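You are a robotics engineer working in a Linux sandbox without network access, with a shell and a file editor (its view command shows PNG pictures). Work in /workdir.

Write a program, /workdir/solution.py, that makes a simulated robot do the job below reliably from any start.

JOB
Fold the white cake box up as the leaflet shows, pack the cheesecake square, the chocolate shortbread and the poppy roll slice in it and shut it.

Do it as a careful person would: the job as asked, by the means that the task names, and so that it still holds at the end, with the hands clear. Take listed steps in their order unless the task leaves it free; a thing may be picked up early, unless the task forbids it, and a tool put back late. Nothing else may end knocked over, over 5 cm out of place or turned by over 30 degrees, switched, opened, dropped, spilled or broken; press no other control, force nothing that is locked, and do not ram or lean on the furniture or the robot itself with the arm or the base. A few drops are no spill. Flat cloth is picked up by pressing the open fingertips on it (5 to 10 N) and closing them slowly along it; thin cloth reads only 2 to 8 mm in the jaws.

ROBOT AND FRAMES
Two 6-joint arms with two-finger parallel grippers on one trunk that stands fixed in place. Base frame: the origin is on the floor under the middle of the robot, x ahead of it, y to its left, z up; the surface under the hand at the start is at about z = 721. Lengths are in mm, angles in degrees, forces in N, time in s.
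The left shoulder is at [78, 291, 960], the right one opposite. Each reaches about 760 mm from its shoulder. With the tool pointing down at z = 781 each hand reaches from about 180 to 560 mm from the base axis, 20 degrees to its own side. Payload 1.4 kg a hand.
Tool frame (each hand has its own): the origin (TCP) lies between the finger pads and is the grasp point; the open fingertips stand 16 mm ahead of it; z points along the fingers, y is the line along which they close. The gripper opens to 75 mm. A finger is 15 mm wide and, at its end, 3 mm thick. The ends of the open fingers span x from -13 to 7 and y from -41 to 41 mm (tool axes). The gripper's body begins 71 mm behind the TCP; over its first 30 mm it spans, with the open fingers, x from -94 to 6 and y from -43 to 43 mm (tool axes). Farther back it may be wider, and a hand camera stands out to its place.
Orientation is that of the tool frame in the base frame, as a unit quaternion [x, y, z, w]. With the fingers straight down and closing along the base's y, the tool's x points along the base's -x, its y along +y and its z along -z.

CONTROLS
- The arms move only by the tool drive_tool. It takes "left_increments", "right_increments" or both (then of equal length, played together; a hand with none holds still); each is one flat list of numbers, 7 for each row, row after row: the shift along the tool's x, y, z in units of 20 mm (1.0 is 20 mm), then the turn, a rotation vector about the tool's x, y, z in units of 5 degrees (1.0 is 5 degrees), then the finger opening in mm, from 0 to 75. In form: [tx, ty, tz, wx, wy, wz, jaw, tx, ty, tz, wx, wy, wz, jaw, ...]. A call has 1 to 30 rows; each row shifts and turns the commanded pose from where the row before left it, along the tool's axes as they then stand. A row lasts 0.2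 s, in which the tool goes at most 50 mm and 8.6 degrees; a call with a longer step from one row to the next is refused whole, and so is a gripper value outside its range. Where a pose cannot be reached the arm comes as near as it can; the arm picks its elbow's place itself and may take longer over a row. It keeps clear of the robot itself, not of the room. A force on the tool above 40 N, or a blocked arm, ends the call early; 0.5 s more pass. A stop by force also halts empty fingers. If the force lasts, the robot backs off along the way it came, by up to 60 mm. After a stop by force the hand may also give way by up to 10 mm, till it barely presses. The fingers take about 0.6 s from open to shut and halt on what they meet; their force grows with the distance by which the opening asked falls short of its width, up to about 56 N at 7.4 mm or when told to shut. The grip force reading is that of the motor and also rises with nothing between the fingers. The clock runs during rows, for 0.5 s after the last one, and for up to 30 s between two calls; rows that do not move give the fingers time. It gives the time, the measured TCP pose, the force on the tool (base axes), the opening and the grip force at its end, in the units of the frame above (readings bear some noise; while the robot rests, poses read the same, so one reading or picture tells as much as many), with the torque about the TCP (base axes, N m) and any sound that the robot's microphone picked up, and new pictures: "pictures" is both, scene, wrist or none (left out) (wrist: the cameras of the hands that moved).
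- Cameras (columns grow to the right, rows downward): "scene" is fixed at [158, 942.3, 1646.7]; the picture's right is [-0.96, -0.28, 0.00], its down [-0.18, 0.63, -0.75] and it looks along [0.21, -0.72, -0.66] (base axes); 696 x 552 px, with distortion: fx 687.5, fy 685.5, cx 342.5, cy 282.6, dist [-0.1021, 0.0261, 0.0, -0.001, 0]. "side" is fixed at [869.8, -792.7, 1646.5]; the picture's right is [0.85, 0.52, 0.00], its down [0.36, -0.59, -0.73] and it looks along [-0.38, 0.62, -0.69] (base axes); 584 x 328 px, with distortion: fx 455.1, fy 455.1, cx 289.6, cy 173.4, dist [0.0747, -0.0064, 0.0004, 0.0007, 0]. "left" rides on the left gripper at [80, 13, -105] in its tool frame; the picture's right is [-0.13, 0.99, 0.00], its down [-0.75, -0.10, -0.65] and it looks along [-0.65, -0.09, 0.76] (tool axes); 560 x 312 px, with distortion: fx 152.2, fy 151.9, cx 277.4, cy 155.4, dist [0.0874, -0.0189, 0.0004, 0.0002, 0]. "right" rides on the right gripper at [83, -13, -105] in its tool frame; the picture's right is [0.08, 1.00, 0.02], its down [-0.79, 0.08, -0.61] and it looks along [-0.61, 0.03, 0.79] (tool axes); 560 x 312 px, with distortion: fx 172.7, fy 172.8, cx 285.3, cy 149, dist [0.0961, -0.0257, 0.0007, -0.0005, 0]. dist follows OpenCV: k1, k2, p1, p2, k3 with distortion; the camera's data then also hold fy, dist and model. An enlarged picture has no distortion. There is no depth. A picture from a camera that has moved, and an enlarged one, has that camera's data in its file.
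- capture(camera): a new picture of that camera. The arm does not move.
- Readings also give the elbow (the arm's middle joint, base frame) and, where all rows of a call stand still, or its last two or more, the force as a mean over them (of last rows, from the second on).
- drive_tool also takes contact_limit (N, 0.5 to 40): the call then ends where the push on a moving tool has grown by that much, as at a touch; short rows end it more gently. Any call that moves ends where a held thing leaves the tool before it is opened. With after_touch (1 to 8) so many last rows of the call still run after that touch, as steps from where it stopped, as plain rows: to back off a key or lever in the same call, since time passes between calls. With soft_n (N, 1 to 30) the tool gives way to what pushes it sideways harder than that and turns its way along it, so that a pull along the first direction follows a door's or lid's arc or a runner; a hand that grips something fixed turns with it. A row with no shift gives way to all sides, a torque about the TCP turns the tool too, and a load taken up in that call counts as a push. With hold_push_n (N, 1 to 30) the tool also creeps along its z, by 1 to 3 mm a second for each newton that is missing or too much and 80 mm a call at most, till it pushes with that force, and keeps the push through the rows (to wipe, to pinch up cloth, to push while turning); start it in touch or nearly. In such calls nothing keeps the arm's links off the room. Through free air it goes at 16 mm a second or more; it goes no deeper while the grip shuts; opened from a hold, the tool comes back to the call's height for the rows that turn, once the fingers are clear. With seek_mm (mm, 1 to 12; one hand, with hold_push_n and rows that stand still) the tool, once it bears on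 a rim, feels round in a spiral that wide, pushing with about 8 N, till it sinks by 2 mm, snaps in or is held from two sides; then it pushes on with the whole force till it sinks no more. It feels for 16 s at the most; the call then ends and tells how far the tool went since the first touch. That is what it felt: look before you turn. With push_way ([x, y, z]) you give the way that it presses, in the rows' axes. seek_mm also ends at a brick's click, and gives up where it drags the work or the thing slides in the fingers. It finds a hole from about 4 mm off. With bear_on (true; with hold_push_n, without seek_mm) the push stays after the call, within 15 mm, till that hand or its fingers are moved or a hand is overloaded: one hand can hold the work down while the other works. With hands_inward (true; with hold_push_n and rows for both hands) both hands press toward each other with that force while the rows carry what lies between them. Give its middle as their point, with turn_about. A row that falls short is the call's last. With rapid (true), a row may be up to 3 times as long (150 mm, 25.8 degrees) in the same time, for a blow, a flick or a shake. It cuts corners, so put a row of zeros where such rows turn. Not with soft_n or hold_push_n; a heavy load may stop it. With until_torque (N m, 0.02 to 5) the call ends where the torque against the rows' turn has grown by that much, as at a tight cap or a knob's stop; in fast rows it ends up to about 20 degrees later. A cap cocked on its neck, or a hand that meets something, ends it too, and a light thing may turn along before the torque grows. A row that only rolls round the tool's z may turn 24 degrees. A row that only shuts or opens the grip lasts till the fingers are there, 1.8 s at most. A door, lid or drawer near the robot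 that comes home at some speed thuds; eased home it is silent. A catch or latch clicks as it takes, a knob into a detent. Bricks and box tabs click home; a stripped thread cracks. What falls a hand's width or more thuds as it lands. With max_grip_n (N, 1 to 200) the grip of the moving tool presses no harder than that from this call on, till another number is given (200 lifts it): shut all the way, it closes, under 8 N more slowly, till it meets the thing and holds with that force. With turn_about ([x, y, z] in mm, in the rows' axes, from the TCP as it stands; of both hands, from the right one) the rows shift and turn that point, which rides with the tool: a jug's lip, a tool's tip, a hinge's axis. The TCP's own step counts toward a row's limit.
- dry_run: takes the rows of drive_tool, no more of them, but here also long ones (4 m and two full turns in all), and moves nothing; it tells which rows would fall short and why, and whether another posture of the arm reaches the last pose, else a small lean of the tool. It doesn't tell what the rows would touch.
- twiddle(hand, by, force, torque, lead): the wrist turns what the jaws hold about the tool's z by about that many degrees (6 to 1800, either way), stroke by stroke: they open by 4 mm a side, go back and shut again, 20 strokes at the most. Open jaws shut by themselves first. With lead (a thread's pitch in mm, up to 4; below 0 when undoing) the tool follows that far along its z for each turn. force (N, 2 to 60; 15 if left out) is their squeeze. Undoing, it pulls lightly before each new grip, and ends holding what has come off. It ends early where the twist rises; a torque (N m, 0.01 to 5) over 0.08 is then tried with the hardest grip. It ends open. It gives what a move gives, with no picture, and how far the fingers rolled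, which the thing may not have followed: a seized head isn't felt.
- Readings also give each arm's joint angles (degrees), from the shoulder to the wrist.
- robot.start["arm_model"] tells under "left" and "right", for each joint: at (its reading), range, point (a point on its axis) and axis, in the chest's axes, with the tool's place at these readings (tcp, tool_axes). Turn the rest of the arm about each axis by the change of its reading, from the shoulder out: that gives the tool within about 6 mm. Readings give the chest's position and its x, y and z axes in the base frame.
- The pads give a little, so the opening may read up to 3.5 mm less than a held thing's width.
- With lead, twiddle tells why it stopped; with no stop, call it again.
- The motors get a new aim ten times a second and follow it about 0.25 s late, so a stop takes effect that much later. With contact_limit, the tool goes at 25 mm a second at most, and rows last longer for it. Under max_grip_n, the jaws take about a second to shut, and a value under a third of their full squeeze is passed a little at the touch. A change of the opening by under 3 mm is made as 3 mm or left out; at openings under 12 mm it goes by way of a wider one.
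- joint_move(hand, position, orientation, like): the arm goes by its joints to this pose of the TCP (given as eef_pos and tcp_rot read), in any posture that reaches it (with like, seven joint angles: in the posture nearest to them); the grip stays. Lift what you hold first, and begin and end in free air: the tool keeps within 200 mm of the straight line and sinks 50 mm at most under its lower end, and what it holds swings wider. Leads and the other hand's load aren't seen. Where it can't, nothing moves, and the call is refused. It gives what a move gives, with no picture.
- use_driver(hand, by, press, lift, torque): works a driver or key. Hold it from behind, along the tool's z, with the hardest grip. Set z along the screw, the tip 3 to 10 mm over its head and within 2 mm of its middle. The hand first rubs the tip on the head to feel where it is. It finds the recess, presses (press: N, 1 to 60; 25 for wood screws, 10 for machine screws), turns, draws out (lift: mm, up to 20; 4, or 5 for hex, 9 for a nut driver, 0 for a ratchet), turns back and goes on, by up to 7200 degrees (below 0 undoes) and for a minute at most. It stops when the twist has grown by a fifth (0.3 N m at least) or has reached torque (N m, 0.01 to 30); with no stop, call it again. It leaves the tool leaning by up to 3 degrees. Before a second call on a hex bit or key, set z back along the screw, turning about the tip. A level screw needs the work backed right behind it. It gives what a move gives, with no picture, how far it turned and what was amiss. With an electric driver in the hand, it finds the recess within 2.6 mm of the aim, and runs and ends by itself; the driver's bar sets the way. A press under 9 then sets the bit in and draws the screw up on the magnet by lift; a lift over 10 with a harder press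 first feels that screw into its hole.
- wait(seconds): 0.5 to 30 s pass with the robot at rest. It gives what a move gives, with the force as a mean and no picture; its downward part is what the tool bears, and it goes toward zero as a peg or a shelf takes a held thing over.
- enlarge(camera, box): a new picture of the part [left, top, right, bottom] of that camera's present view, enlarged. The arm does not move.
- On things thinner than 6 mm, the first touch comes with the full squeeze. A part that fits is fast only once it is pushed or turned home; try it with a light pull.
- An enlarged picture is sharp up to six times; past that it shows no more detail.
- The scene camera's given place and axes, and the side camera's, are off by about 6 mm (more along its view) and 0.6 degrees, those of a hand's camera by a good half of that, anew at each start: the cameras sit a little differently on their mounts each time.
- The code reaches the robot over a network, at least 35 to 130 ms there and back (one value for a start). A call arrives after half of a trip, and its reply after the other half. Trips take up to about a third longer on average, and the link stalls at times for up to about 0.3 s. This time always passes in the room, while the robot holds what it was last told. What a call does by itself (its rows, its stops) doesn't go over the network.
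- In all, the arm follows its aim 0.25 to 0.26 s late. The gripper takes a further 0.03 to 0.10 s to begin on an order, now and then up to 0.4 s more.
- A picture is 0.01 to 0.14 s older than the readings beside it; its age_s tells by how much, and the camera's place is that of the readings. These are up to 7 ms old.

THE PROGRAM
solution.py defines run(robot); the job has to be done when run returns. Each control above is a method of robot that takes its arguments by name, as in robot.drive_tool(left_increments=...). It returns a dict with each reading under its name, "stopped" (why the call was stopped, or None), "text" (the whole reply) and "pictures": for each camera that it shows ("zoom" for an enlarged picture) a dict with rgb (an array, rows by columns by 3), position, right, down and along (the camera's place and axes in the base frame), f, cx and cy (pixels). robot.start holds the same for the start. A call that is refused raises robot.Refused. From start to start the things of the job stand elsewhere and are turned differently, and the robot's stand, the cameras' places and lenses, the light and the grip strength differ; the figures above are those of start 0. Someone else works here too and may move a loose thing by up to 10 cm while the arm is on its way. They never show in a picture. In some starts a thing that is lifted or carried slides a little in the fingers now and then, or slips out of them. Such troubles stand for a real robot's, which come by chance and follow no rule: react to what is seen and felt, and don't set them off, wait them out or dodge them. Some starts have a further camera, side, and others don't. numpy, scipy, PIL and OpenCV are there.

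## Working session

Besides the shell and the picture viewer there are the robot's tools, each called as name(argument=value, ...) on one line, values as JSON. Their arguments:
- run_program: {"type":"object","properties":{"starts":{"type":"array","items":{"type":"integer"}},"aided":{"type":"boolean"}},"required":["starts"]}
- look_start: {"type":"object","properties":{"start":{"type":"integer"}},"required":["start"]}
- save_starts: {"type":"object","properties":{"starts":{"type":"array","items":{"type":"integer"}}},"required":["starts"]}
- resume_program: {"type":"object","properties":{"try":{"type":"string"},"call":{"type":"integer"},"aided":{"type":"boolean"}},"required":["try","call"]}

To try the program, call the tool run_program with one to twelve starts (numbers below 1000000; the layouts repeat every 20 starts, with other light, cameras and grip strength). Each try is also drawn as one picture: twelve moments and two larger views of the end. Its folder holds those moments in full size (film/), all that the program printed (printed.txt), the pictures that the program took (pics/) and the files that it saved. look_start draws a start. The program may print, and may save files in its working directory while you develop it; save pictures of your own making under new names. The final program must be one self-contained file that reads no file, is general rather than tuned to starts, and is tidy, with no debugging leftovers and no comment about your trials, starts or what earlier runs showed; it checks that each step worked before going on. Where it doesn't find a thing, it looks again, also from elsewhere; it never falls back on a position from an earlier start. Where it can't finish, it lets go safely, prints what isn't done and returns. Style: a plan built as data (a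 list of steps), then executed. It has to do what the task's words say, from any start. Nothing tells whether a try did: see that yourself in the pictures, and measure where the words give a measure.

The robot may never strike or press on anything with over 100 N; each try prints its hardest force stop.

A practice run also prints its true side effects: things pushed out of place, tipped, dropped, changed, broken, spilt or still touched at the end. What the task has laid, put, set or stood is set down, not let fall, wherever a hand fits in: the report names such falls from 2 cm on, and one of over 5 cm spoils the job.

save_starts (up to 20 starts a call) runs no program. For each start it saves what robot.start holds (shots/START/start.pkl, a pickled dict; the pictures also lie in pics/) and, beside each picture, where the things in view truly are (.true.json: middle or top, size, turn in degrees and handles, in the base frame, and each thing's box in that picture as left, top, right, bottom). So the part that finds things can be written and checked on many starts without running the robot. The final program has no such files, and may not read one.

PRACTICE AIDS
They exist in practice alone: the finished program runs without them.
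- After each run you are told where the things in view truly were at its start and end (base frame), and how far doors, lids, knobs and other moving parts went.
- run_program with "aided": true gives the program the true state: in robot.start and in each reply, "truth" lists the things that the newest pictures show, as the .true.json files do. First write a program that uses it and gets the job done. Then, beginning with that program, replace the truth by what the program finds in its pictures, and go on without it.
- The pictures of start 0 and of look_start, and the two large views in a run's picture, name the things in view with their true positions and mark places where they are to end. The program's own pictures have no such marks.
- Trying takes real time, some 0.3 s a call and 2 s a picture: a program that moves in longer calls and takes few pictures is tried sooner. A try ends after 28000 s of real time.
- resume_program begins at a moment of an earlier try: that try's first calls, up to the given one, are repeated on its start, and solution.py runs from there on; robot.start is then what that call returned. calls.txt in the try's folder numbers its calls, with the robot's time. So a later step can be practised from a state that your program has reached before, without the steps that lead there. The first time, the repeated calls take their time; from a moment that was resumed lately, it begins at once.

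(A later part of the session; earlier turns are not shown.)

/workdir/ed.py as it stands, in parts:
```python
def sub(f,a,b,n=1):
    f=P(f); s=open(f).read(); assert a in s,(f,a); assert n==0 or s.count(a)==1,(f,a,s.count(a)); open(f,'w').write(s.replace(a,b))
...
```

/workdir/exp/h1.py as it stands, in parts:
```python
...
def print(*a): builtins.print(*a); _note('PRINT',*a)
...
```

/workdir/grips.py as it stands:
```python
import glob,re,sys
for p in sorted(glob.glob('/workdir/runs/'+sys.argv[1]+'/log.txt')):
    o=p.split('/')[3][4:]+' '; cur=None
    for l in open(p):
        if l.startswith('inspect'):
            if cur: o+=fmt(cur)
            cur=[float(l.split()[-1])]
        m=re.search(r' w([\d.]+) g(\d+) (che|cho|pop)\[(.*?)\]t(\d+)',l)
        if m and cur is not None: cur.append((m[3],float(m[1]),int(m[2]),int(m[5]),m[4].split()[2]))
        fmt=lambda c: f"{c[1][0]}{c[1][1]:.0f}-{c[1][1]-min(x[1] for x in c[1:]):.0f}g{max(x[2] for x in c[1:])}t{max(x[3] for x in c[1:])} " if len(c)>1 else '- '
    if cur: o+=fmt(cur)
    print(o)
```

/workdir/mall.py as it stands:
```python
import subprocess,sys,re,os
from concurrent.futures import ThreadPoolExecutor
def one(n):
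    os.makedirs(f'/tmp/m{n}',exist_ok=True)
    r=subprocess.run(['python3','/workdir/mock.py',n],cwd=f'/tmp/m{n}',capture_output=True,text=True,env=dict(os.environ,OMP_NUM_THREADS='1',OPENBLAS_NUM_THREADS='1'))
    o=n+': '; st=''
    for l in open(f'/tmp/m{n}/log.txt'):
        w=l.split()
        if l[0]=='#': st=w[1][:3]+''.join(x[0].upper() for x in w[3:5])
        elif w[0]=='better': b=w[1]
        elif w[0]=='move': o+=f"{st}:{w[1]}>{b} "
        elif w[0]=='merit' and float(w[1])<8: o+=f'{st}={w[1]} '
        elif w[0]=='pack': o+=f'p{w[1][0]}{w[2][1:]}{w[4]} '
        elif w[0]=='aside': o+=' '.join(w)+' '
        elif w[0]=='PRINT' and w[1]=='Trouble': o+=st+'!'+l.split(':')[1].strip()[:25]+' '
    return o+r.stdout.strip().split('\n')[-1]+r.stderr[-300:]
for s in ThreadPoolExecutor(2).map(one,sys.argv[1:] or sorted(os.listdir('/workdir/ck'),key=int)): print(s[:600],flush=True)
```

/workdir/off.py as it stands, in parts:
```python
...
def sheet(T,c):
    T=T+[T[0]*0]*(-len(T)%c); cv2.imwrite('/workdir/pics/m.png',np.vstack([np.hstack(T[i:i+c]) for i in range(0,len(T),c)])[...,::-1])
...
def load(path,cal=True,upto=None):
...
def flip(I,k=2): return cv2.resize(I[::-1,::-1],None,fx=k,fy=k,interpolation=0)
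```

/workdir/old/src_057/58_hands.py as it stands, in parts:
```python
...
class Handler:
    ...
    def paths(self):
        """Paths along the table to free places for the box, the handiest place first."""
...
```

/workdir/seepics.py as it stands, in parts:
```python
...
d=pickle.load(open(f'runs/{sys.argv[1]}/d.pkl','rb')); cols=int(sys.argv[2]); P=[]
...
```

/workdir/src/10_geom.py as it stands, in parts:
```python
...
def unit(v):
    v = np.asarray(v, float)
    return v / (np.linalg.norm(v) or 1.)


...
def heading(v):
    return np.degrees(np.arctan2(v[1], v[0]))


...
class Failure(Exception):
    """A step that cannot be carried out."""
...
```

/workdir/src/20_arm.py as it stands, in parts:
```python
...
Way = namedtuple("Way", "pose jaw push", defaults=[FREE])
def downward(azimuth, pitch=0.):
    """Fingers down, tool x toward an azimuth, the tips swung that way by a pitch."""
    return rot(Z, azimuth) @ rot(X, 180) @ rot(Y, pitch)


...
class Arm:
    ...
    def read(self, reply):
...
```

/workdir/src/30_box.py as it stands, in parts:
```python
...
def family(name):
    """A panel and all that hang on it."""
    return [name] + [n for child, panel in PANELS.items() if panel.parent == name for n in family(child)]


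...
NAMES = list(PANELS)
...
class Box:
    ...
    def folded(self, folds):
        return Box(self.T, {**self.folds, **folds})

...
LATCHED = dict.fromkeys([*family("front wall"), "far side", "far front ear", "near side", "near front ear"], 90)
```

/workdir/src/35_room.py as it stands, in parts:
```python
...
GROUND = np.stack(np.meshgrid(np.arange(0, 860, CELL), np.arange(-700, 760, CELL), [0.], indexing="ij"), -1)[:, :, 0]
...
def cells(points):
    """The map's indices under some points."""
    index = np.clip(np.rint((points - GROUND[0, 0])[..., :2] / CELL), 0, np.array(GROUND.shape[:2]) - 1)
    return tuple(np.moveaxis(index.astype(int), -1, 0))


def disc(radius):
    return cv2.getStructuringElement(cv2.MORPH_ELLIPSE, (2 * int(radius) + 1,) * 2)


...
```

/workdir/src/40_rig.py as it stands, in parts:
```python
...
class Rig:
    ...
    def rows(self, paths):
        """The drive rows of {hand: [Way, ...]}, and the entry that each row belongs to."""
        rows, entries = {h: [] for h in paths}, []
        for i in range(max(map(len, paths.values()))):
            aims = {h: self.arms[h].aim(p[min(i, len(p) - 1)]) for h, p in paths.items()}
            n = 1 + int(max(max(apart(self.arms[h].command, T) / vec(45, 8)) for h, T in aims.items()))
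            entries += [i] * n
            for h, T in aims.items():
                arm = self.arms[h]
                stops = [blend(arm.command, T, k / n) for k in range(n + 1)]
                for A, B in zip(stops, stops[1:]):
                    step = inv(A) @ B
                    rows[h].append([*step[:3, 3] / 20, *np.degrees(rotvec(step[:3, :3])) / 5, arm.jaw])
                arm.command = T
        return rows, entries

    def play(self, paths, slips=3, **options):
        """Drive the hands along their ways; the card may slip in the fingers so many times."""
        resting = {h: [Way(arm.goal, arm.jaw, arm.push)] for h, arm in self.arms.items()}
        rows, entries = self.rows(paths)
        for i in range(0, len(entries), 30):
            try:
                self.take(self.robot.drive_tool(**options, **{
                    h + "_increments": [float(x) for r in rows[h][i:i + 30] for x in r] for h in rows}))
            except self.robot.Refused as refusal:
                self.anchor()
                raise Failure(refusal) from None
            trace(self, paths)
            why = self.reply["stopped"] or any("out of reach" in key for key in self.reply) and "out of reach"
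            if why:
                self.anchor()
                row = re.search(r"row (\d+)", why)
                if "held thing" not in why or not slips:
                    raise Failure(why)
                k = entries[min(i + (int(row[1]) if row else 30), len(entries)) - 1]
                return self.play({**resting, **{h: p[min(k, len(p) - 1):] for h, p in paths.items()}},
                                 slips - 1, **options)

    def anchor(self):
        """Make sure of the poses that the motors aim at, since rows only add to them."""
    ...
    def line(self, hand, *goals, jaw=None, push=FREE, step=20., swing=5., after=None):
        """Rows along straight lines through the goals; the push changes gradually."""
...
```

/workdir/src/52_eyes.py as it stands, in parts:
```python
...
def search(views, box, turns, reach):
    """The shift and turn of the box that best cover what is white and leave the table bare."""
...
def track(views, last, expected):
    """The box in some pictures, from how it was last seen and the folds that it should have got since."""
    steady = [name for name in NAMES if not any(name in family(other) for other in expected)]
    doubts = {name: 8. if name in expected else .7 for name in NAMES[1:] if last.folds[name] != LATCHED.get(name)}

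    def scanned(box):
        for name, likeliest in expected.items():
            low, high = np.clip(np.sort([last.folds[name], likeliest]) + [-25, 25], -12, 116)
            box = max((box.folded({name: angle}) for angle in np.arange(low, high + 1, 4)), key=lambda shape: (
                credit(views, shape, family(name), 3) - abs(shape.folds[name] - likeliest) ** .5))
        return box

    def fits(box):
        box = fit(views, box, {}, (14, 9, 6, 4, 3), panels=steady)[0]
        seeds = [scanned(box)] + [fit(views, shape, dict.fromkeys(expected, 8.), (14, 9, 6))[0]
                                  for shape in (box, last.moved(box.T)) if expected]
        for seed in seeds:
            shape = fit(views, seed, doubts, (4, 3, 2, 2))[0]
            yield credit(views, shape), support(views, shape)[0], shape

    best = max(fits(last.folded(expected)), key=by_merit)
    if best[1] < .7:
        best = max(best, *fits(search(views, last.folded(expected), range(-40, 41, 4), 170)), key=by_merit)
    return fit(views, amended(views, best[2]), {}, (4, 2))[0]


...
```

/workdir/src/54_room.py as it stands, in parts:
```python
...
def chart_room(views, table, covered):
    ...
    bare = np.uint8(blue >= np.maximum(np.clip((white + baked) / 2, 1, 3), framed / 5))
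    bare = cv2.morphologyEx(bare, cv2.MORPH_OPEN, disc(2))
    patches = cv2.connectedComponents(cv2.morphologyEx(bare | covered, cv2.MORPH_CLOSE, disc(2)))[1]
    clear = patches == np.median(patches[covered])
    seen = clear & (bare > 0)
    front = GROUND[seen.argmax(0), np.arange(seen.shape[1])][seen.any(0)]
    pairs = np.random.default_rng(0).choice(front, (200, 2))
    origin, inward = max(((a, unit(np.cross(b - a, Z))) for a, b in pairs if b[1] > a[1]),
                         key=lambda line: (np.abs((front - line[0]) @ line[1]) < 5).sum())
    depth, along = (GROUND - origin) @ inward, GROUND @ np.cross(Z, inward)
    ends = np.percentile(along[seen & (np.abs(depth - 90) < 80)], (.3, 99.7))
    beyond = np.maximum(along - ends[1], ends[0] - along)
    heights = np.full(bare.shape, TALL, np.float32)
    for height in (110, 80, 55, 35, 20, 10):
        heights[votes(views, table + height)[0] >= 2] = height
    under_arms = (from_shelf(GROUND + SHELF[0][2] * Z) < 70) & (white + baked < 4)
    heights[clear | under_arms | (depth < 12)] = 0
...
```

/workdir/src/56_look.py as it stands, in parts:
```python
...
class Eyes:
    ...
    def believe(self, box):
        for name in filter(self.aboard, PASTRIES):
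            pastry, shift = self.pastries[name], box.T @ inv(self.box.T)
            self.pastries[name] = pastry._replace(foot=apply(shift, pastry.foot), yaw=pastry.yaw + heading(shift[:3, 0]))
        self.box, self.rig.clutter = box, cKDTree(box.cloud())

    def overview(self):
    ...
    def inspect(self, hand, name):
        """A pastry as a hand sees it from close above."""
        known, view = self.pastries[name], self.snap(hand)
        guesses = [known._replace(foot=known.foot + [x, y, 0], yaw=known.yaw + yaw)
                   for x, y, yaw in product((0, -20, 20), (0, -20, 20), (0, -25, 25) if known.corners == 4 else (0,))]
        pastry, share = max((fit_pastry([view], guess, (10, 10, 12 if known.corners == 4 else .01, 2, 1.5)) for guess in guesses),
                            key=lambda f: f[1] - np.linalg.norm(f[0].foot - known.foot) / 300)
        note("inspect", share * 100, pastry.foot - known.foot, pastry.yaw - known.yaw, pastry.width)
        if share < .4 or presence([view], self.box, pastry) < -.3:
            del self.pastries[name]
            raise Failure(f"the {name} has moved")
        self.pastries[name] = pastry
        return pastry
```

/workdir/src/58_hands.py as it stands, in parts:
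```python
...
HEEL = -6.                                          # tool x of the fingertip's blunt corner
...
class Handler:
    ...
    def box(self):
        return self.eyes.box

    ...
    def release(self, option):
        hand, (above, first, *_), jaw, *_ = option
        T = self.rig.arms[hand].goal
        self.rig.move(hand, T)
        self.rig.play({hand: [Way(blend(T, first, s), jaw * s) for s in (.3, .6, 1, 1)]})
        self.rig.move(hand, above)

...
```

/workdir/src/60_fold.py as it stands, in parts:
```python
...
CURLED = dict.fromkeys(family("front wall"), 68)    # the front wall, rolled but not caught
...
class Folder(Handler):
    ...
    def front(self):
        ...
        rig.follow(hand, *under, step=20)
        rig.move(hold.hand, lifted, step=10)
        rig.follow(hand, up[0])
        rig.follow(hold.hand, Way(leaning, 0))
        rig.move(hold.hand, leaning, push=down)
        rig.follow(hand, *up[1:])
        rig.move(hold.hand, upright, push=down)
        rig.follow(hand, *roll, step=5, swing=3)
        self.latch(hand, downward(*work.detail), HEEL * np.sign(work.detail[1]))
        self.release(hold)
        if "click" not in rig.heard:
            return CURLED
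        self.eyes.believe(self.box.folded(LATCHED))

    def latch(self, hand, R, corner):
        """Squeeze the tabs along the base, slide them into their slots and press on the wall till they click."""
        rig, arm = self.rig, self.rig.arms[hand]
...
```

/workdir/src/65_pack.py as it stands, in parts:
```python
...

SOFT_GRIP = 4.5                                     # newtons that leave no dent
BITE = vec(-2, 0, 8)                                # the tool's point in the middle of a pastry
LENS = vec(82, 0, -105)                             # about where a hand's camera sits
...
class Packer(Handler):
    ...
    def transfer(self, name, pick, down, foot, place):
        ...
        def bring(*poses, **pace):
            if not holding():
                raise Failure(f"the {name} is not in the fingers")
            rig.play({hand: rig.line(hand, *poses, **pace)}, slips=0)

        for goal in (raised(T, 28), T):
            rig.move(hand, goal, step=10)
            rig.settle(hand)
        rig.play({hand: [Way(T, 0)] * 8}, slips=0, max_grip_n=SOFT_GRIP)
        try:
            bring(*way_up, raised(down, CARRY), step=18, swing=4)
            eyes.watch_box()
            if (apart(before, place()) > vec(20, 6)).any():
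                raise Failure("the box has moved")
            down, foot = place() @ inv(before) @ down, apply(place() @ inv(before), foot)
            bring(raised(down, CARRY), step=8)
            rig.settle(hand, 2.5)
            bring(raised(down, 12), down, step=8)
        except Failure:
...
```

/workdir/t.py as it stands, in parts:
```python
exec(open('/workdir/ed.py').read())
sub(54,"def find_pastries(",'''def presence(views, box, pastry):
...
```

```bash
cd /workdir && cat ed.py && python3 - <<'E'
exec(open('/workdir/ed.py').read())
sub(40,'''        """Drive the hands along their ways; the card may slip in the fingers so many times."""''','''        """Drive the hands along their ways; the card may slip in the fingers so many times.

        A pose that an arm can all but reach counts as reached."""''')
sub(40,'''            why = self.reply["stopped"] or any("out of reach" in key for key in self.reply) and "out of reach"
            if why:
                self.anchor()
                row = re.search(r"row (\\d+)", why)
                if "held thing" not in why or not slips:
                    raise Failure(why)
                k = entries[min(i + (int(row[1]) if row else 30), len(entries)) - 1]
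                return self.play({**resting, **{h: p[min(k, len(p) - 1):] for h, p in paths.items()}},
                                 slips - 1, **options)
''','''            why = self.reply["stopped"] or " ".join(f"{k}: {v}" for k, v in self.reply.items() if "out of reach" in k)
            if why:
                self.anchor()
                row, lack = re.search(r"row (\\d+)", why), re.search(r"short by (\\S+) mm and (\\S+) deg", why)
                near = bool(lack) and max(map(float, lack.groups())) < 9
                if not (near or slips and "held thing" in why):
                    raise Failure(why)
                k = entries[min(i + (int(row[1]) if row else 30), len(entries)) - 1]
                rest = {**resting, **{h: p[min(k, len(p) - 1) + (near and h in why):] for h, p in paths.items()}}
                return self.play({h: p for h, p in rest.items() if p}, slips - (not near))
''')
sub(40,"range(max(map(len, paths.values())))","range(max(map(len, paths.values()), default=0))")
sub(60,'''        self.latch(hand, downward(*work.detail), HEEL * np.sign(work.detail[1]))
        self.release(hold)
        if "click" not in rig.heard:
            return CURLED
        self.eyes.believe(self.box.folded(LATCHED))
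''','''        try:
            self.latch(hand, downward(*work.detail), HEEL * np.sign(work.detail[1]))
        finally:
            if "click" in rig.heard:
                self.eyes.believe(self.box.folded(LATCHED))
        self.release(hold)
        return CURLED
''')
sub(52,'''    steady = [name for name in NAMES if not any(name in family(other) for other in expected)]
    doubts = {name: 8. if name in expected else .7 for name in NAMES[1:] if last.folds[name] != LATCHED.get(name)}
''','''    doubts = {name: 8. if name in expected else .7 for name in NAMES[1:] if last.folds[name] != LATCHED.get(name)}
    expected = {name: angle for name, angle in expected.items() if name in doubts}
    steady = [name for name in NAMES if not any(name in family(other) for other in expected)]
''')
E
cat > t8.py <<'E'
from off import *
res={}
for f in sorted(glob.glob('/tmp/vt/*.pkl')):
    (blue,white,baked),framed,covered=pickle.load(open(f,'rb')); n=int(f.split('start')[1][:-4])
    bare = np.uint8(blue >= np.maximum(np.clip((white + baked) / 2, 1, 3), framed / 5))
    bare = cv2.morphologyEx(bare, cv2.MORPH_OPEN, disc(2))
    patches = cv2.connectedComponents(cv2.morphologyEx(bare | covered, cv2.MORPH_CLOSE, disc(2)))[1]
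    clear = patches == np.median(patches[covered])
    seen = clear & (bare > 0)
    front = GROUND[seen.argmax(0), np.arange(seen.shape[1])][seen.any(0)]
    pairs = np.random.default_rng(0).choice(front, (200, 2))
    lines=[(a, unit(np.cross(b - a, Z))) for a, b in pairs if b[1] > a[1]]
    o=''
    for w in (np.ones(len(front)), .1+((white+baked)[cells(front-16*X)]>1)):
        sc=np.array([(np.abs((front - a) @ u) < 5)@w for a,u in lines]); a,u=lines[sc.argmax()]
        rival=max([s for s,(b,v) in zip(sc,lines) if abs(heading(v)-heading(u))>6 or abs((300*X-b)@v-(300*X-a)@u)>25])
        o+=f"{heading(u):.0f}/{(300*X-a)@u:.0f}({rival/sc.max():.1f})"
    res.setdefault(n%20,[]).append(o)
for k in sorted(res): print(k,' '.join(res[k]))
E
python3 t8.py
```

```text
def sub(f,a,b,n=1):
    f=P(f); s=open(f).read(); assert a in s,(f,a); assert n==0 or s.count(a)==1,(f,a,s.count(a)); open(f,'w').write(s.replace(a,b))
def cut(f,a,b,new=''):
    f=P(f); s=open(f).read(); i=s.index(a); j=s.index(b,i) if b else len(s); open(f,'w').write(s[:i]+new+s[j:])
def P(f):
    import glob
    return glob.glob(f'/workdir/src/{f}_*.py')[0] if isinstance(f,int) else f
0 -10/143(0.1)-10/143(0.1) -11/144(0.1)-11/144(0.1) -11/144(0.1)-11/144(0.1)
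1 6/105(0.1)6/105(0.1) 6/106(0.1)6/106(0.1)
2 13/137(0.2)13/137(0.1) 13/138(0.2)13/138(0.2) 13/138(0.2)13/138(0.2) 13/137(0.2)13/137(0.1) 13/137(0.2)13/137(0.2) 13/137(0.3)13/137(0.2)
3 -14/139(0.3)-14/139(0.3) -14/140(0.2)-14/140(0.2)
4 -8/49(0.1)-8/49(0.1) -8/47(0.2)-8/47(0.2) -8/47(0.2)-8/47(0.2) -9/47(0.2)-9/47(0.2)
5 39/101(0.8)39/101(0.4) 39/101(0.5)39/101(0.5) 39/100(0.7)39/100(0.5) 39/101(0.4)39/101(0.4) 39/98(0.4)39/98(0.3) -2/224(0.9)39/102(0.4)
6 7/132(0.3)7/132(0.2) 7/132(0.2)7/132(0.2)
7 3/151(0.2)3/151(0.2) 3/152(0.2)3/152(0.2)
8 -9/53(0.3)-9/53(0.3) -9/56(0.3)-9/56(0.3) -9/55(0.3)-9/55(0.3)
9 15/179(0.8)15/179(0.5) 16/177(0.6)16/177(0.4) 15/178(0.5)15/177(0.4) 15/177(0.8)15/176(0.4) 15/177(0.6)15/177(0.5)
10 -15/158(0.2)-15/159(0.2) -15/157(0.2)-15/157(0.2) -15/159(0.1)-15/159(0.2)
11 5/154(0.3)5/154(0.2) 6/155(0.2)6/155(0.2) 6/156(0.2)6/156(0.1)
12 7/86(0.2)7/86(0.2) 7/87(0.3)7/87(0.3)
13 -13/139(0.2)-13/139(0.2) -13/139(0.2)-13/139(0.2)
14 -4/187(0.2)-4/187(0.2) -4/187(0.2)-4/187(0.2) -4/187(0.1)-4/187(0.1) -4/187(0.2)-4/187(0.2) -4/188(0.2)-4/188(0.2)
15 15/80(0.1)15/80(0.1) 15/81(0.2)15/81(0.1)
16 0/300(0.2)0/300(0.2) 4/169(0.3)4/169(0.3) 4/165(0.3)4/165(0.3) 4/165(0.2)4/165(0.2)
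17 6/50(0.1)6/50(0.1) 6/50(0.1)6/50(0.1) 6/52(0.1)6/52(0.1)
18 6/160(0.4)6/160(0.4) 8/149(0.5)8/149(0.5) 6/160(0.7)6/160(0.8)
19 -1/80(0.0)-1/80(0.0) -1/81(0.0)-1/81(0.0)
```

```bash
cd /workdir && python3 - <<'E'
exec(open('/workdir/ed.py').read())
sub(54,'''    pairs = np.random.default_rng(0).choice(front, (200, 2))
''','''    floor = (white + baked)[cells(front - 16 * X)] > 1
    pairs = np.random.default_rng(0).choice(front, (300, 2))
''')
sub(54,"key=lambda line: (np.abs((front - line[0]) @ line[1]) < 5).sum())","key=lambda line: (np.abs((front - line[0]) @ line[1]) < 5) @ (floor + .1))")
from off import *
T=[]
for f in sorted(glob.glob('/tmp/vt/*.pkl')):
    n=int(f.split('start')[1][:-4])
    if n%20 in (16,18):
        (b,w,k),fr,cov=pickle.load(open(f,'rb')); I=flip(np.uint8(np.dstack([k,w,b])*255/np.maximum(fr,1)[...,None]),1).copy(); cv2.putText(I,str(n),(5,20),0,.6,(255,255,255),2); T.append(I)
sheet(T,4)
E
```

```text
(no output)
```

View /workdir/pics/m.png

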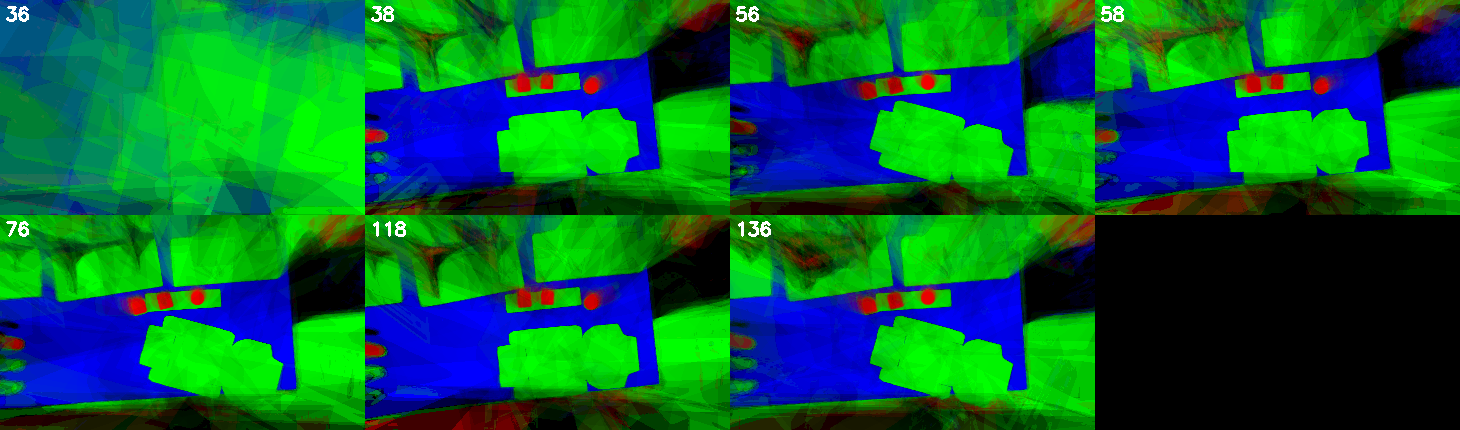

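```bash
cd /workdir && tail -25 runs/062*/log.txt | cut -c1-170; ls exp; cat mk | cut -c1-300
```

```text
PRINT chocolate shortbread 3.5 51.0 49.0 2.6
    #100 l[193 -106 27] e[-3 1 -10] w45.6 g4  
PRINT 45.6 3.5
    #102 l[195 -107 7] e[-0 -0 0] w45.6 g3  
    #103 l[196 -108 8] e[1 -1 1] w61.5  
    #104 l[194 -106 70] e[-1 0 -7] w61.5  
#107 sq poppy roll slice cpu17
    #111 l[-97 233 189] e[3 -1 -1] w61.5  
    #112 r[171 -208 49] e[1 0 0] w75.1  
inspect 100.0 [-2.2 -0.7  0. ] 0.0 50.3
    #117 r[165 -211 34] e[-1 -1 2] w75.1  
    #118 r[165 -211 31] e[-1 -1 -1] w75.1  
    #119 r[166 -210 7] e[-0 -0 3] w75.1  
    #120 r[165 -211 3] e[-1 -1 -1] w75.1  
    #121 r[166 -210 2] e[-1 -0 -2] w75.1  
    #122 r[165 -211 2] e[-1 -1 -3] w47.6 g5  
PRINT poppy roll slice 20 50.3 47.6 4.6
    #123 r[166 -211 28] e[-1 -1 -6] w37.7 g13  
PRINT 26.5 15.2
    #125 r[165 -212 5] e[-1 -2 1] w26.2 g16  
    #126 r[165 -212 4] e[-1 -2 -0] w61.2  
    #127 r[165 -212 68] e[-1 -2 -6] w61.2  
PRINT The box is folded, packed and shut.
    #131 r[-75 -446 189] e[-1 0 -1] w61.2  
END 131 box[351,98,722]y-3t0  t221 cpu19
dbg.py
dent.py
e1.py
e10.py
e2.py
e3.py
e4.py
e5.py
e6.py
e7.py
e8.py
e9.py
f1.py
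f2.py
f3.py
f4.py
f5.py
f6.py
f7.py
f8.py
f9.py
g1.py
grip.py
h1.py
lib0.py
nop.py
p1.py
phys.py
vis0.py
x1.py
#!/usr/bin/env python3
"""mk 'CFG dict' [run call]"""
import sys,glob,pickle,base64
s=''.join(open(f).read() for f in sorted(glob.glob('/workdir/src/*.py'))+['/workdir/exp/dbg.py','/workdir/exp/h1.py'])
ck=None
if len(sys.argv)>2: ck=base64.b64encode(pickle.load(open(glob.glob(f'/workdir/runs/{sys.argv[2]}*/d.pkl')[0],'rb'))['cks'][int(sys.argv[3])]).decode()
import os
if os.environ.get("X"): s+=open(f"/workdir/exp/{os.environ[chr(88)]}.py").read()
s+=f"CFG=dict({sys.argv[1] if len(sys.argv)>1 else ''})\nCK={ck!r}\n"; compile(s,'solution.py','exec'); open('/workdir/solution.py','w').write(s)
```

```bash
cd /workdir && grep PRINT runs/062*/log.txt | cut -c1-170; cat exp/dent.py exp/grip.py | cut -c1-220; sed -n 1,200p exp/h1.py | cut -c1-200
```

```text
PRINT cheesecake square 9 49.1 48.3 9.5
PRINT 39.1 6.9
PRINT chocolate shortbread 3.5 51.0 49.0 2.6
PRINT 45.6 3.5
PRINT poppy roll slice 20 50.3 47.6 4.6
PRINT 26.5 15.2
PRINT The box is folded, packed and shut.
def make_plan(rig, eyes):
    packer=Packer(rig,eyes)
    def squeeze(name,force):
        eyes.locate(name)
        pick=max(packer.beside(packer.picks(name),eyes.box.T),key=by_merit)[1]
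        packer.approach([pick],eyes.box.T)
        hand=pick.hand; arm=rig.arms[hand]
        planned, seen = pick.poses[1], eyes.inspect(hand, name)
        centre = apply(planned, BITE)
        askew = wrap(seen.yaw - heading(planned[:3, 1]), 90) if seen.corners == 4 else 0
        T = pose((seen.foot - centre) * [1, 1, 0]) @ about(centre, rot(Z, askew)) @ planned
        for goal in (raised(T, 28), T):
            rig.move(hand, goal, step=10); rig.settle(hand)
        rig.play({hand: [Way(T, 0)] * 8}, slips=0, max_grip_n=force)
        print(name,force,seen.width,arm.width,arm.grip)
        rig.move(hand,raised(T,30),step=8); rig.wait(3); print(arm.width,arm.grip); rig.move(hand,T,step=8)
        rig.jaws(hand,seen.width+11,max_grip_n=200); rig.move(hand,raised(T,70))
    return [[Step("find the blank", eyes.survey)],[Step("sq "+n,partial(squeeze,n,f),None,None,2) for n,f in zip(PASTRIES,(9,3.5,20))]]
def run(robot):
    b=Bot(robot); P=robot.start['pictures']['scene']
    def shot(tag,c,half):
        R=np.array([P['right'],P['down'],P['along']]); q=R@(c-P['position']); x=q[:2]/q[2]; r2=x@x
        x=x*(1+P['dist'][0]*r2+P['dist'][1]*r2*r2)*P['f']+[P['cx'],P['cy']]; k=half*P['f']/q[2]
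        z=robot.enlarge(camera='scene',box=[int(x[0]-k*1.26),int(x[1]-k),int(x[0]+k*1.26),int(x[1]+k)])['pictures']['zoom']
        out.append((tag,b.at('right'),z))
    out=[]
    b.go(left=(pose([300,450,950],frame([0,0,-1],[-1,0,0])),75))
    p=np.array([380,-50,800.]); d=unit(p-P['position']); side=unit(np.cross(d,[0,0,1])); dn=np.cross(d,side)
    if side[0]<0: side=-side
    # y along the line of sight
    z=unit(dn+0.6*side); R=frame(z,np.cross(d,z) if np.cross(d,z)[0]<0 else -np.cross(d,z))
    p=np.array([400,-80,850.])
    b.go(right=(pose(p,R),0)); T=b.at('right')
    shot('y',(T@[-20,0,-80,1])[:3],140); shot('ytip',(T@[-15,0,-20,1])[:3],55)
    for j in (0,75):
        R=frame(z,-d if (-d)@R[:,0]>0 else d)
        R=frame(z,d)
        b.go(right=(pose(p+[0,0,20],R),j)); b.go(right=(b.cmd['right'],j)); T=b.at('right')
        shot('x',(T@[-20,0,-80,1])[:3],140); shot('xtip',(T@[0,0,-20,1])[:3],55)
    pickle.dump(out,open('d.pkl','wb'))
import os,zlib,base64,builtins
_run,_co,_look,_survey,_note=run,carry_out,Eyes.look,Eyes.survey,note
DBG.update(stage=-1,cks={},G=np.eye(4),on=False)
def print(*a): builtins.print(*a); _note('PRINT',*a)
def note(*a):
    if a[0]=='share' and a[1]>45 or a[0]=='better' and not MOCK or a[0]=='found' and DBG['stage']==0: return
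    if a[0]=='STEP':
        rig,eyes=DBG['rig'],DBG['eyes']
        if a[1]==CFG.get('stop') or DBG['n']>CFG.get('calls',1e9): raise SystemExit
        DBG['on']=any(k in a[1] for k in CFG.get('trace',[]))
        DBG['cks'][DBG['n']]=zlib.compress(pickle.dumps(dict(stage=DBG['stage'],n=DBG['n'],G=DBG['G'],arms={h:x.__dict__ for h,x in rig.arms.items()},
            table=rig.room.table,depth=np.float16(rig.room.depth),box=eyes.box and (eyes.box.T,eyes.box.folds),true=(TRUE['box'].T,TRUE['box'].folds),
            pastries={k:tuple(p) for k,p in eyes.pastries.items()},cams=(eyes.palettes,eyes.scene),heights=eyes.heights)))
        a=('#%d'%DBG['n'],*a[1:],'cpu%d'%time.process_time())
    _note(*a)
def truth_box(): return TRUE['box'].moved(DBG['G']@pose(TRUE['box'].T[:3,3]*[1,1,0],TRUE['box'].T[:3,:3]))
def survey(s):
    _survey(s); t=TRUE['box'].T; DBG['G']=s.box.T@inv(pose(t[:3,3]*[1,1,0],t[:3,:3])); note('cal',xyw(s.box),list(s.pastries))
def look(s,expected=None,**k):
    if MOCK: s.believe(s.box.folded(expected or {})); return []
    before=s.box; views=_look(s,expected,**k); DBG['looks'].append(([v.id for v in views],before.T,before.folds,expected,DBG['n']))
    o=''
    if s.rig.reply.get('truth'):
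        t=truth_box(); o=tstr()
        if CFG.get('true'): s.believe(t)
        else:
            e=(xyw(s.box)-xyw(t))[[0,1,3]]; o+='|'+(str(e) if (abs(e)>[2,2,1.5]).any() else '')+' '.join('%s%+d'%(AB[n],s.box.folds[n]-t.folds[n]) for n in AB if abs(s.box.folds[n]-t.folds[n])>4)
    else: o=str(xyw(s.box)[[0,1,3]].round())+' '.join('%s=%d'%(AB[n],s.box.folds[n]) for n in AB if abs(s.box.folds[n]-before.folds[n])>2)
    if len(o)>1: note('  look#%d'%DBG['n'],o)
    return views
Eyes.survey,Eyes.look=survey,look
def carry_out(stage,rig,eyes):
    DBG.update(rig=rig,eyes=eyes); DBG['stage']+=1
    if CK and DBG['stage']<CK['stage']: return
    if CK and DBG['stage']==CK['stage']:
        for h,x in rig.arms.items(): x.__dict__.update(CK['arms'][h])
        if MOCK:
            for h,x in rig.arms.items(): rig.robot.r.T[h]=x.command
        DBG.update(n=CK['n'],G=CK['G']); rig.room=Room(CK['table'],np.float32(CK['depth'])); eyes.heights=CK['heights']; TRUE['box']=Box(*CK['true'])
        eyes.believe(Box(*CK['box'])); eyes.pastries={k:Pastry(*p) for k,p in CK['pastries'].items()}; eyes.palettes,eyes.scene=CK.get('cams',({0:0},None)); eyes.furnish()
    return _co(stage,rig,eyes)
def run(robot):
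    global CK
    if MOCK and len(MOCK)>1: CK=MOCK[1]
    if MOCK: Eyes.watch_box=lambda s: []; Eyes.locate=lambda s,name: s.pastries[name]; Eyes.inspect=lambda s,hand,name: s.pastries[name]
    CK=CK and pickle.loads(zlib.decompress(base64.b64decode(CK) if isinstance(CK,str) else CK))
    robot=Counted(robot)
    if CK: robot.start=dict(robot.start,pictures={})
    try: _run(robot)
    except SystemExit: pass
    finally: _note('END',DBG['n'],tstr(True),'t%d cpu%d'%(DBG['rig'].reply['time'],time.process_time())); dump(DBG['rig'],DBG['eyes'],cks=DBG['cks'],G=DBG['G'])
```

```bash
cd /workdir && python3 - <<'E'
exec(open('/workdir/ed.py').read())
sub(65,'''SOFT_GRIP = 4.5                                     # newtons that leave no dent
''','''SOFT_GRIP = 4.                                      # newtons that leave no dent
SQUASH = 9.                                         # and the most that the jaws may close on a pastry
''')
sub(65,'''        rig.play({hand: [Way(T, 0)] * 8}, slips=0, max_grip_n=SOFT_GRIP)
''','''        rig.play({hand: [Way(T, 0)] * 8}, slips=0, max_grip_n=SOFT_GRIP)
        arm.jaw = max(0, np.clip(seen.width - SQUASH, arm.width - SQUASH + 2, arm.width - 2))
''')
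E
./mk 'calls=1500' 067_start150 603
```

```text
(no output)
```

resume_program(try="067_start150", call=603, aided=true)

```text
start 150: the program ran to its end; ended at 1244 s after 183 calls; force stops 0; side effects: none; picture: runs/068_start150/film.png
truly, at the start (base frame, mm): white cake box middle [365.0, 168.0, 718.0], turned 164.0 degrees; cheesecake square middle [557.0, 148.0, 729.0], turned -171.0 degrees; white cake box inside top [364.0, 167.0, 719.0], turned 164.0 degrees; chocolate shortbread middle [514.0, -57.0, 730.0], turned -109.0 degrees; poppy roll slice middle [434.0, -184.0, 729.0], turned 0.0 degrees; folded daffodil napkin middle [464.0, -571.0, 832.0], turned 45.0 degrees; fork middle [77.0, -498.0, 764.0], turned -15.0 degrees; white cake box right side middle [257.0, 199.0, 718.0], turned to 0.0 degrees (shut 90.0, open 0.0); white cake box back wall middle [332.0, 57.0, 718.0], turned to -0.0 degrees (shut 90.0, open 0.0); white cake box right back ear middle [225.0, 89.0, 718.0], turned to 0.0 degrees (shut 90.0, open 0.0); white cake box left side middle [472.0, 136.0, 718.0], turned to 0.0 degrees (shut 90.0, open 0.0); white cake box front wall middle [397.0, 279.0, 718.0], turned to -0.0 degrees (shut 90.0, open 0.0); white cake box left back ear middle [440.0, 26.0, 718.0], turned to 0.0 degrees (shut 90.0, open 0.0); white cake box right front ear middle [290.0, 311.0, 718.0], turned to -0.0 degrees (shut 90.0, open 0.0); white cake box lid middle [301.0, -51.0, 718.0], turned to 0.0 degrees (shut 90.0, open 0.0); white cake box right lid wing middle [201.0, -26.0, 718.0], turned to 0.0 degrees (shut 90.0, open 0.0)
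truly, at the end (base frame, mm): white cake box middle [367.0, 148.0, 718.0], turned 168.0 degrees; cheesecake square middle [399.0, 107.0, 730.0], turned 167.0 degrees; white cake box inside top [366.0, 147.0, 719.0], turned 168.0 degrees; chocolate shortbread middle [327.0, 118.0, 730.0], turned -103.0 degrees; poppy roll slice middle [372.0, 181.0, 730.0], turned 70.0 degrees; white cake box right front ear middle [330.0, 245.0, 744.0], turned to 89.6 degrees (shut 90.0, open 0.0); white cake box wall top middle [385.0, 234.0, 770.0], turned to 88.0 degrees (shut 90.0, open 0.0); white cake box lid flap middle [384.0, 227.0, 749.0], turned to 88.0 degrees (shut 90.0, open 0.0); white cake box right lid wing middle [288.0, 163.0, 750.0], turned to 96.2 degrees (shut 90.0, open 0.0); white cake box front wall middle [385.0, 236.0, 744.0], turned to 89.5 degrees (shut 90.0, open 0.0); white cake box right side middle [283.0, 166.0, 744.0], turned to 90.6 degrees (shut 90.0, open 0.0); white cake box inner wall middle [384.0, 231.0, 745.0], turned to 91.2 degrees (shut 90.0, open 0.0); white cake box lid middle [365.0, 143.0, 771.0], turned to 91.8 degrees (shut 90.0, open 0.0); fork middle [77.0, -498.0, 764.0], turned -15.0 degrees; white cake box left front ear middle [440.0, 221.0, 744.0], turned to 89.6 degrees (shut 90.0, open 0.0); white cake box right back ear middle [292.0, 76.0, 744.0], turned to 92.1 degrees (shut 90.0, open 0.0)
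truly, parts that move: white cake box right side turns from 90 (shut) to 0 (open) degrees: 0 at the start, 0 to 152 on the way, 90.6 at the end; white cake box back wall turns from 90 (shut) to 0 (open) degrees: -0 at the start, -20.1 to 90.5 on the way, 87.9 at the end; white cake box right back ear turns from 90 (shut) to 0 (open) degrees: 0 at the start, -27 to 158.6 on the way, 92.1 at the end; white cake box left side turns from 90 (shut) to 0 (open) degrees: 0 at the start, 0 to 150.6 on the way, 90 at the end; white cake box front wall turns from 90 (shut) to 0 (open) degrees: -0 at the start, -0 to 90.4 on the way, 89.5 at the end; white cake box left back ear turns from 90 (shut) to 0 (open) degrees: 0 at the start, -23.3 to 160.5 on the way, 92.7 at the end; white cake box right front ear turns from 90 (shut) to 0 (open) degrees: -0 at the start, -26.5 to 160.3 on the way, 89.6 at the end; white cake box lid turns from 90 (shut) to 0 (open) degrees: 0 at the start, -3 to 91.8 on the way, 91.8 at the end
Trouble on trying to pack the cheesecake square: the box has moved
The box is folded, packed and shut.
```

```bash
cd /workdir && python3 grips.py '068*'; ./lg 068 620 690 t | cut -c1-170 | head -48
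```

```text
start150 che48-4g4t10 cho48-6g11t20 pop49-6g10t5 
068_start150 #620 box[285,35,720]y3t1 |[-2.6 -1. 0.5] merit 11 pack L (48 180) 20 (35 -35) 90
#621 l[283 97 48] e[-3 -1 -5] w74.9 box[306,45,720]y-3t1 bw=0 lid=3 #624 box[306,45,720]y-3t1 bw=0 lid=3 | PRINT Trouble on trying to pack cheesecake square: box has move
#625 l[248 114 48] e[-3 -2 -5] w74.9
#626 l[234 113 119] e[-3 1 -7] w74.9
#627 r[-30 -385 187] e[2 2 -2] w44.6
#630 pack cheesecake square
#634 l[86 0 75] e[-0 0 2] w43.9 bw=-4 #637 bw=-4 |[-3.5 -2.5 0.1]
#638 l[88 -2 21] e[2 -2 3] w43.9
#639 l[87 -2 20] e[1 -2 2] w1 g52 box[302,46,720]y-3t1
#640 l[140 224 18] e[-1 -3 0] w1 g52 box[366,263,720]y0t1
#641 l[85 -2 18] e[-1 -2 0] w1 g52
#642 l[86 -2 17] e[0 -2 -1] w44.2
#643 l[86 -2 68] e[-0 -2 -5] w44.2 move 7 [383. 257. 0.] #646 box[366,263,720]y0t1 |[2.4 2.8 0.3] merit 10.9 pack L (46 180) 36 (35 -35) 90
#647 l[195 -120 56] e[1 -2 3] w74.9 #650 |[0.7 3.9 0.4] inspect 86.4 [-6.4 1.3 0. ] 0.2 50.2
#652 l[190 -119 39] e[2 -1 3] w74.9
#653 l[187 -118 35] e[-1 -0 -0] w74.9
#654 l[187 -118 7] e[-2 -1 -0] w74.9
#655 l[190 -118 10] e[1 -1 2] w74.9
#656 l[188 -118 7] e[-1 -1 -0] w74.9
#657 l[187 -119 7] e[-1 -1 -0] w48.5 g2 che[6 -0 -6]t0
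#658 l[39 -37 90] e[0 -2 -5] w44.9 g4 che[6 -0 -8]t10
#662 l[38 -37 91] e[-0 -2 -5] w44.9 g3 che[6 -0 -8]t10
#663 l[37 -36 96] e[-1 -1 1] w44.9 g3 che[6 -0 -9]t10
#664 l[39 -36 9] e[1 -1 2] w44.9 g3 che[7 -1 -5]t0 box[367,263,718]y0t0 bw=0 lid=4 chee[39,-32,12]
#665 l[39 -36 9] e[1 -1 2] w61.1 che[7 -1 -5]t0
#666 l[36 -35 93] e[-2 -0 -3] w61.1 #669 box[367,263,718]y0t0 bw=0 lid=4 chee[39,-32,12] |[-4.2 3.9 0.3] #672 |[-4.3 3.9 0.3]
#672 pack chocolate shortbread #675 |[-4.5 3.8 0.3]
#676 l[-87 -1 73] e[-1 -1 0] w44.2
#680 l[-88 -0 18] e[-2 -0 -0] w44.2
#681 l[-88 -1 17] e[-2 -1 -1] w1 g52 box[365,263,718]y0t0 chee[40,-32,12]
#682 l[-86 -105 18] e[-2 -1 0] w1 g52 box[365,143,719]y-12t0 sN=91 chee[40,-32,11]
#683 l[-88 -1 18] e[-2 -1 0] w1 g52
#684 l[-85 -2 18] e[1 -2 -0] w44.2 box[365,143,718]y-12t0 chee[40,-32,12]
#685 l[-87 -2 72] e[-1 -2 -1] w44.2 move 7.2 [381. 139. -13.] #688 box[365,143,718]y-12t0 sN=91 chee[40,-32,12] | merit 11.5 pack L (44 180) 24 (-35 -35) 90
#689 l[194 -165 56] e[3 -0 4] w74.9 inspect 93.5 [-2.7 -0. 0. ] -0.4 49.5
```

```bash
cd /workdir && python3 - <<'E'
import glob,re
for p in sorted(glob.glob('runs/06[78]*/log.txt')):
    o=p.split('/')[1][9:]+' '; want=False
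    for l in open(p):
        if l.startswith('pack'): pk=l.split()[1][0]+l.split()[2][1:-1]
        if l.startswith('inspect'): want=re.search(r'\[(.*?)\]',l)[1].split()[:2]
        m=re.search(r' w([\d.]+) g(\d+) (che|cho|pop)\[(.*?)\]t(\d+)',l)
        if m and want: o+=f"{m[3]} {pk} i{[round(float(x)) for x in want]} [{m[4]}] | "; want=False
    print(o)
E
python3 seepics.py 068_start150 2 651 690 2>&1 | tail -3; cat seepics.py
```

```text
140 che l46 i[-1, 2] [4 -3 -2] | cho r28 i[-4, 1] [5 -1 1] | pop r24 i[-1, 1] [1 0 -3] | 
142 che l16 i[2, 0] [2 -1 2] | cho l40 i[-3, 3] [3 -2 -7] | pop l8 i[-3, 0] [1 -3 2] | 
144 pop l8 i[-2, -1] [-1 -2 6] | che l42 i[-6, 2] [6 -4 -6] | cho r24 i[-3, -1] [2 -1 -3] | cho r28 i[-7, -1] [4 0 -2] | pop r28 i[-5, -1] [-1 0 -4] | 
145 
148 che l44 i[-2, 2] [2 -1 -2] | cho r12 i[-2, -1] [8 -4 5] | pop l46 i[-2, 2] [-1 -1 -6] | 
149 
150 che l48 i[-8, 0] [7 -1 -4] | cho l46 i[-2, 0] [-0 0 -3] | pop r24 i[-1, -2] [2 1 -1] | 
153 che r32 i[-1, -1] [0 0 -3] | cho l36 i[-4, 3] [4 -4 -2] | cho l40 i[-3, 2] [3 -3 -4] | pop l48 i[-5, 6] [6 -7 -4] | 
154 che r20 i[-1, -1] [-0 -1 -3] | cho r28 i[-5, 0] [2 -2 -4] | pop l20 i[-4, 1] [7 -4 -2] | 
157 che l44 i[-1, 0] [-1 0 -1] | cho l42 i[1, 0] [3 1 -4] | pop r32 i[-4, -3] [3 4 -1] | 
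150 che l46 i[-6, 1] [6 -0 -6] | cho l44 i[-3, 0] [1 -0 -3] | pop r24 i[0, -2] [0 0 -1] | 
import sys,pickle,cv2,numpy as np
# seepics.py run cols call call ... : raw pictures taken at those calls
d=pickle.load(open(f'runs/{sys.argv[1]}/d.pkl','rb')); cols=int(sys.argv[2]); P=[]
for n in sys.argv[3:]:
    for v in d['views']:
        if v[5]==int(n):
            I=cv2.imdecode(v[0]['rgb'],1)[...,::-1]
            if v[2] is None: I=cv2.resize(I[130:390,60:527],(560,312),interpolation=cv2.INTER_CUBIC) if I.shape[0]>400 else cv2.resize(I,(560,312))
            I=cv2.resize(I,(560,312)).copy(); cv2.putText(I,n,(5,20),0,.6,(0,0,255),2); P.append(I)
while len(P)%cols: P.append(0*P[0])
cv2.imwrite('pics/m.png',np.vstack([np.hstack(P[i:i+cols]) for i in range(0,len(P),cols)]))
```

View /workdir/pics/m.png

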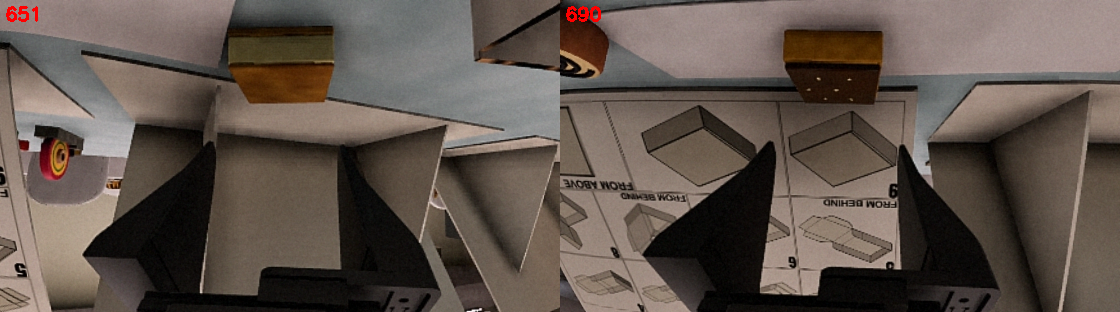

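```bash
cd /workdir && python3 - <<'E'
exec(open('/workdir/ed.py').read())
sub(56,'''        """A pastry as a hand sees it from close above."""''','''        """A pastry as a hand sees it from close by; a small shift is put down to that one view in part."""''')
sub(56,'''        self.pastries[name] = pastry
        return pastry
''','''        shift = pastry.foot - known.foot
        self.pastries[name] = pastry._replace(foot=known.foot + shift * np.clip(np.linalg.norm(shift) / 16, .45, 1))
        return self.pastries[name]
''')
E
python3 mkck3.py 067_start145 067_start149 067_start150 && ./mk 'calls=1500' && timeout 560 python3 mall.py | cut -c1-200
```

```text
0: calls 196 sim 389 cpu 4
1: priNS:5.1>12.0 calls 204 sim 414 cpu 4
2: priNS:3.0>12.0 priNS:7.6>12.0 calls 206 sim 387 cpu 5
3: calls 195 sim 393 cpu 4
4: aside poppy roll slice right [ 500. -480. 727.] turFF:6.2>12.0 calls 218 sim 430 cpu 6
5: priNS:4.4>12.0 turFF:3.0>11.2 rolFW:3.8>9.2 calls 216 sim 429 cpu 6
6: priNS:3.0>12.0 calls 203 sim 403 cpu 4
7: calls 195 sim 390 cpu 4
8: turFF:3.0>12.0 calls 205 sim 413 cpu 5
9: priFS:4.6>12.0 priNS:3.0>12.0 turFF:3.0>12.0 turNF:3.0>12.0 rolFW:3.0>11.2 calls 235 sim 474 cpu 8
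10: calls 194 sim 386 cpu 4
11: priNS:3.0>12.0 calls 198 sim 378 cpu 4
12: priNS:7.7>12.0 calls 201 sim 398 cpu 4
13: calls 194 sim 379 cpu 4
14: priNS:3.0>12.0 calls 204 sim 406 cpu 4
15: calls 196 sim 389 cpu 4
16: priNS:3.0>11.6 calls 203 sim 412 cpu 4
17: calls 194 sim 386 cpu 4
18: priNS:3.0>11.8 turFF:6.0>11.0 calls 208 sim 402 cpu 5
19: priFS:5.0>12.0 priNS:3.0>11.3 calls 207 sim 415 cpu 5
```

```bash
cd /workdir && python3 - <<'E'
exec(open('/workdir/ed.py').read())
sub('/workdir/exp/h1.py',"s.believe(s.box.folded(expected or {})); return []","s.believe(s.box.folded({n:a for n,a in (expected or {}).items() if s.box.folds[n]!=LATCHED.get(n)})); return []")
E
./mk 'calls=1500' && timeout 570 python3 mall.py | sed 's/[a-z]*[A-Z][A-Z]*:[0-9.]*>[0-9.]* /m/g' | cut -c1-200
```

```text
0: pl48,36 pl24,12 pr16,16 calls 356 sim 755 cpu 11
1: mpl32,32 pr28,24 pr24,24 calls 367 sim 794 cpu 11
2: mmmmmmpl8,8 pl32,8 pl4,4 mcalls 405 sim 853 cpu 21
3: mmmpl28,28 pr12,12 pr28,28 calls 384 sim 834 cpu 14
4: aside poppy roll slice right [ 500. -480. 727.] mmpl42,36 pr24,24 pr24,24 calls 390 sim 828 cpu 14
5: mmmmmmmpl44,36 pl36,8 pr50,40 mcalls 420 sim 911 cpu 20
6: mpl20,20 pl24,24 pr24,24 calls 366 sim 781 cpu 11
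7: mmpr16,16 pl24,24 pl32,32 mcalls 378 sim 823 cpu 13
8: mpl40,36 pr12,12 pl46,40 calls 368 sim 799 cpu 11
9: mmmmmmmmpr48,28 mpr36,12 pl40,40 mcalls 437 sim 941 cpu 42
10: mmmmmpl48,24 mpl46,12 pr20,20 calls 405 sim 861 cpu 17
11: mmmmpl48,36 mpl48,28 pr24,24 mcalls 399 sim 834 cpu 18
12: mmpl36,36 pl28,28 pr28,28 calls 369 sim 784 cpu 12
13: mmmmmmpr24,24 pr32,8 pl48,40 calls 404 sim 860 cpu 18
14: mmmmmmmpr12,12 pr8,8 pl28,28 calls 414 sim 880 cpu 18
15: mmmpr24,24 pl16,16 pl40,40 mcalls 386 sim 825 cpu 15
16: mpl20,20 pl24,12 pl32,32 calls 361 sim 785 cpu 11
17: mmmmpl46,36 pl32,12 pr32,32 mcalls 397 sim 856 cpu 17
18: mmmpl36,36 pl20,16 pr24,24 calls 377 sim 787 cpu 12
19: mmmpl24,24 pr36,20 pr28,28 calls 376 sim 812 cpu 12
```

```bash
cd /workdir && cp -r src old/src_069 && ./mk 'calls=1500'
```

```text
(no output)
```

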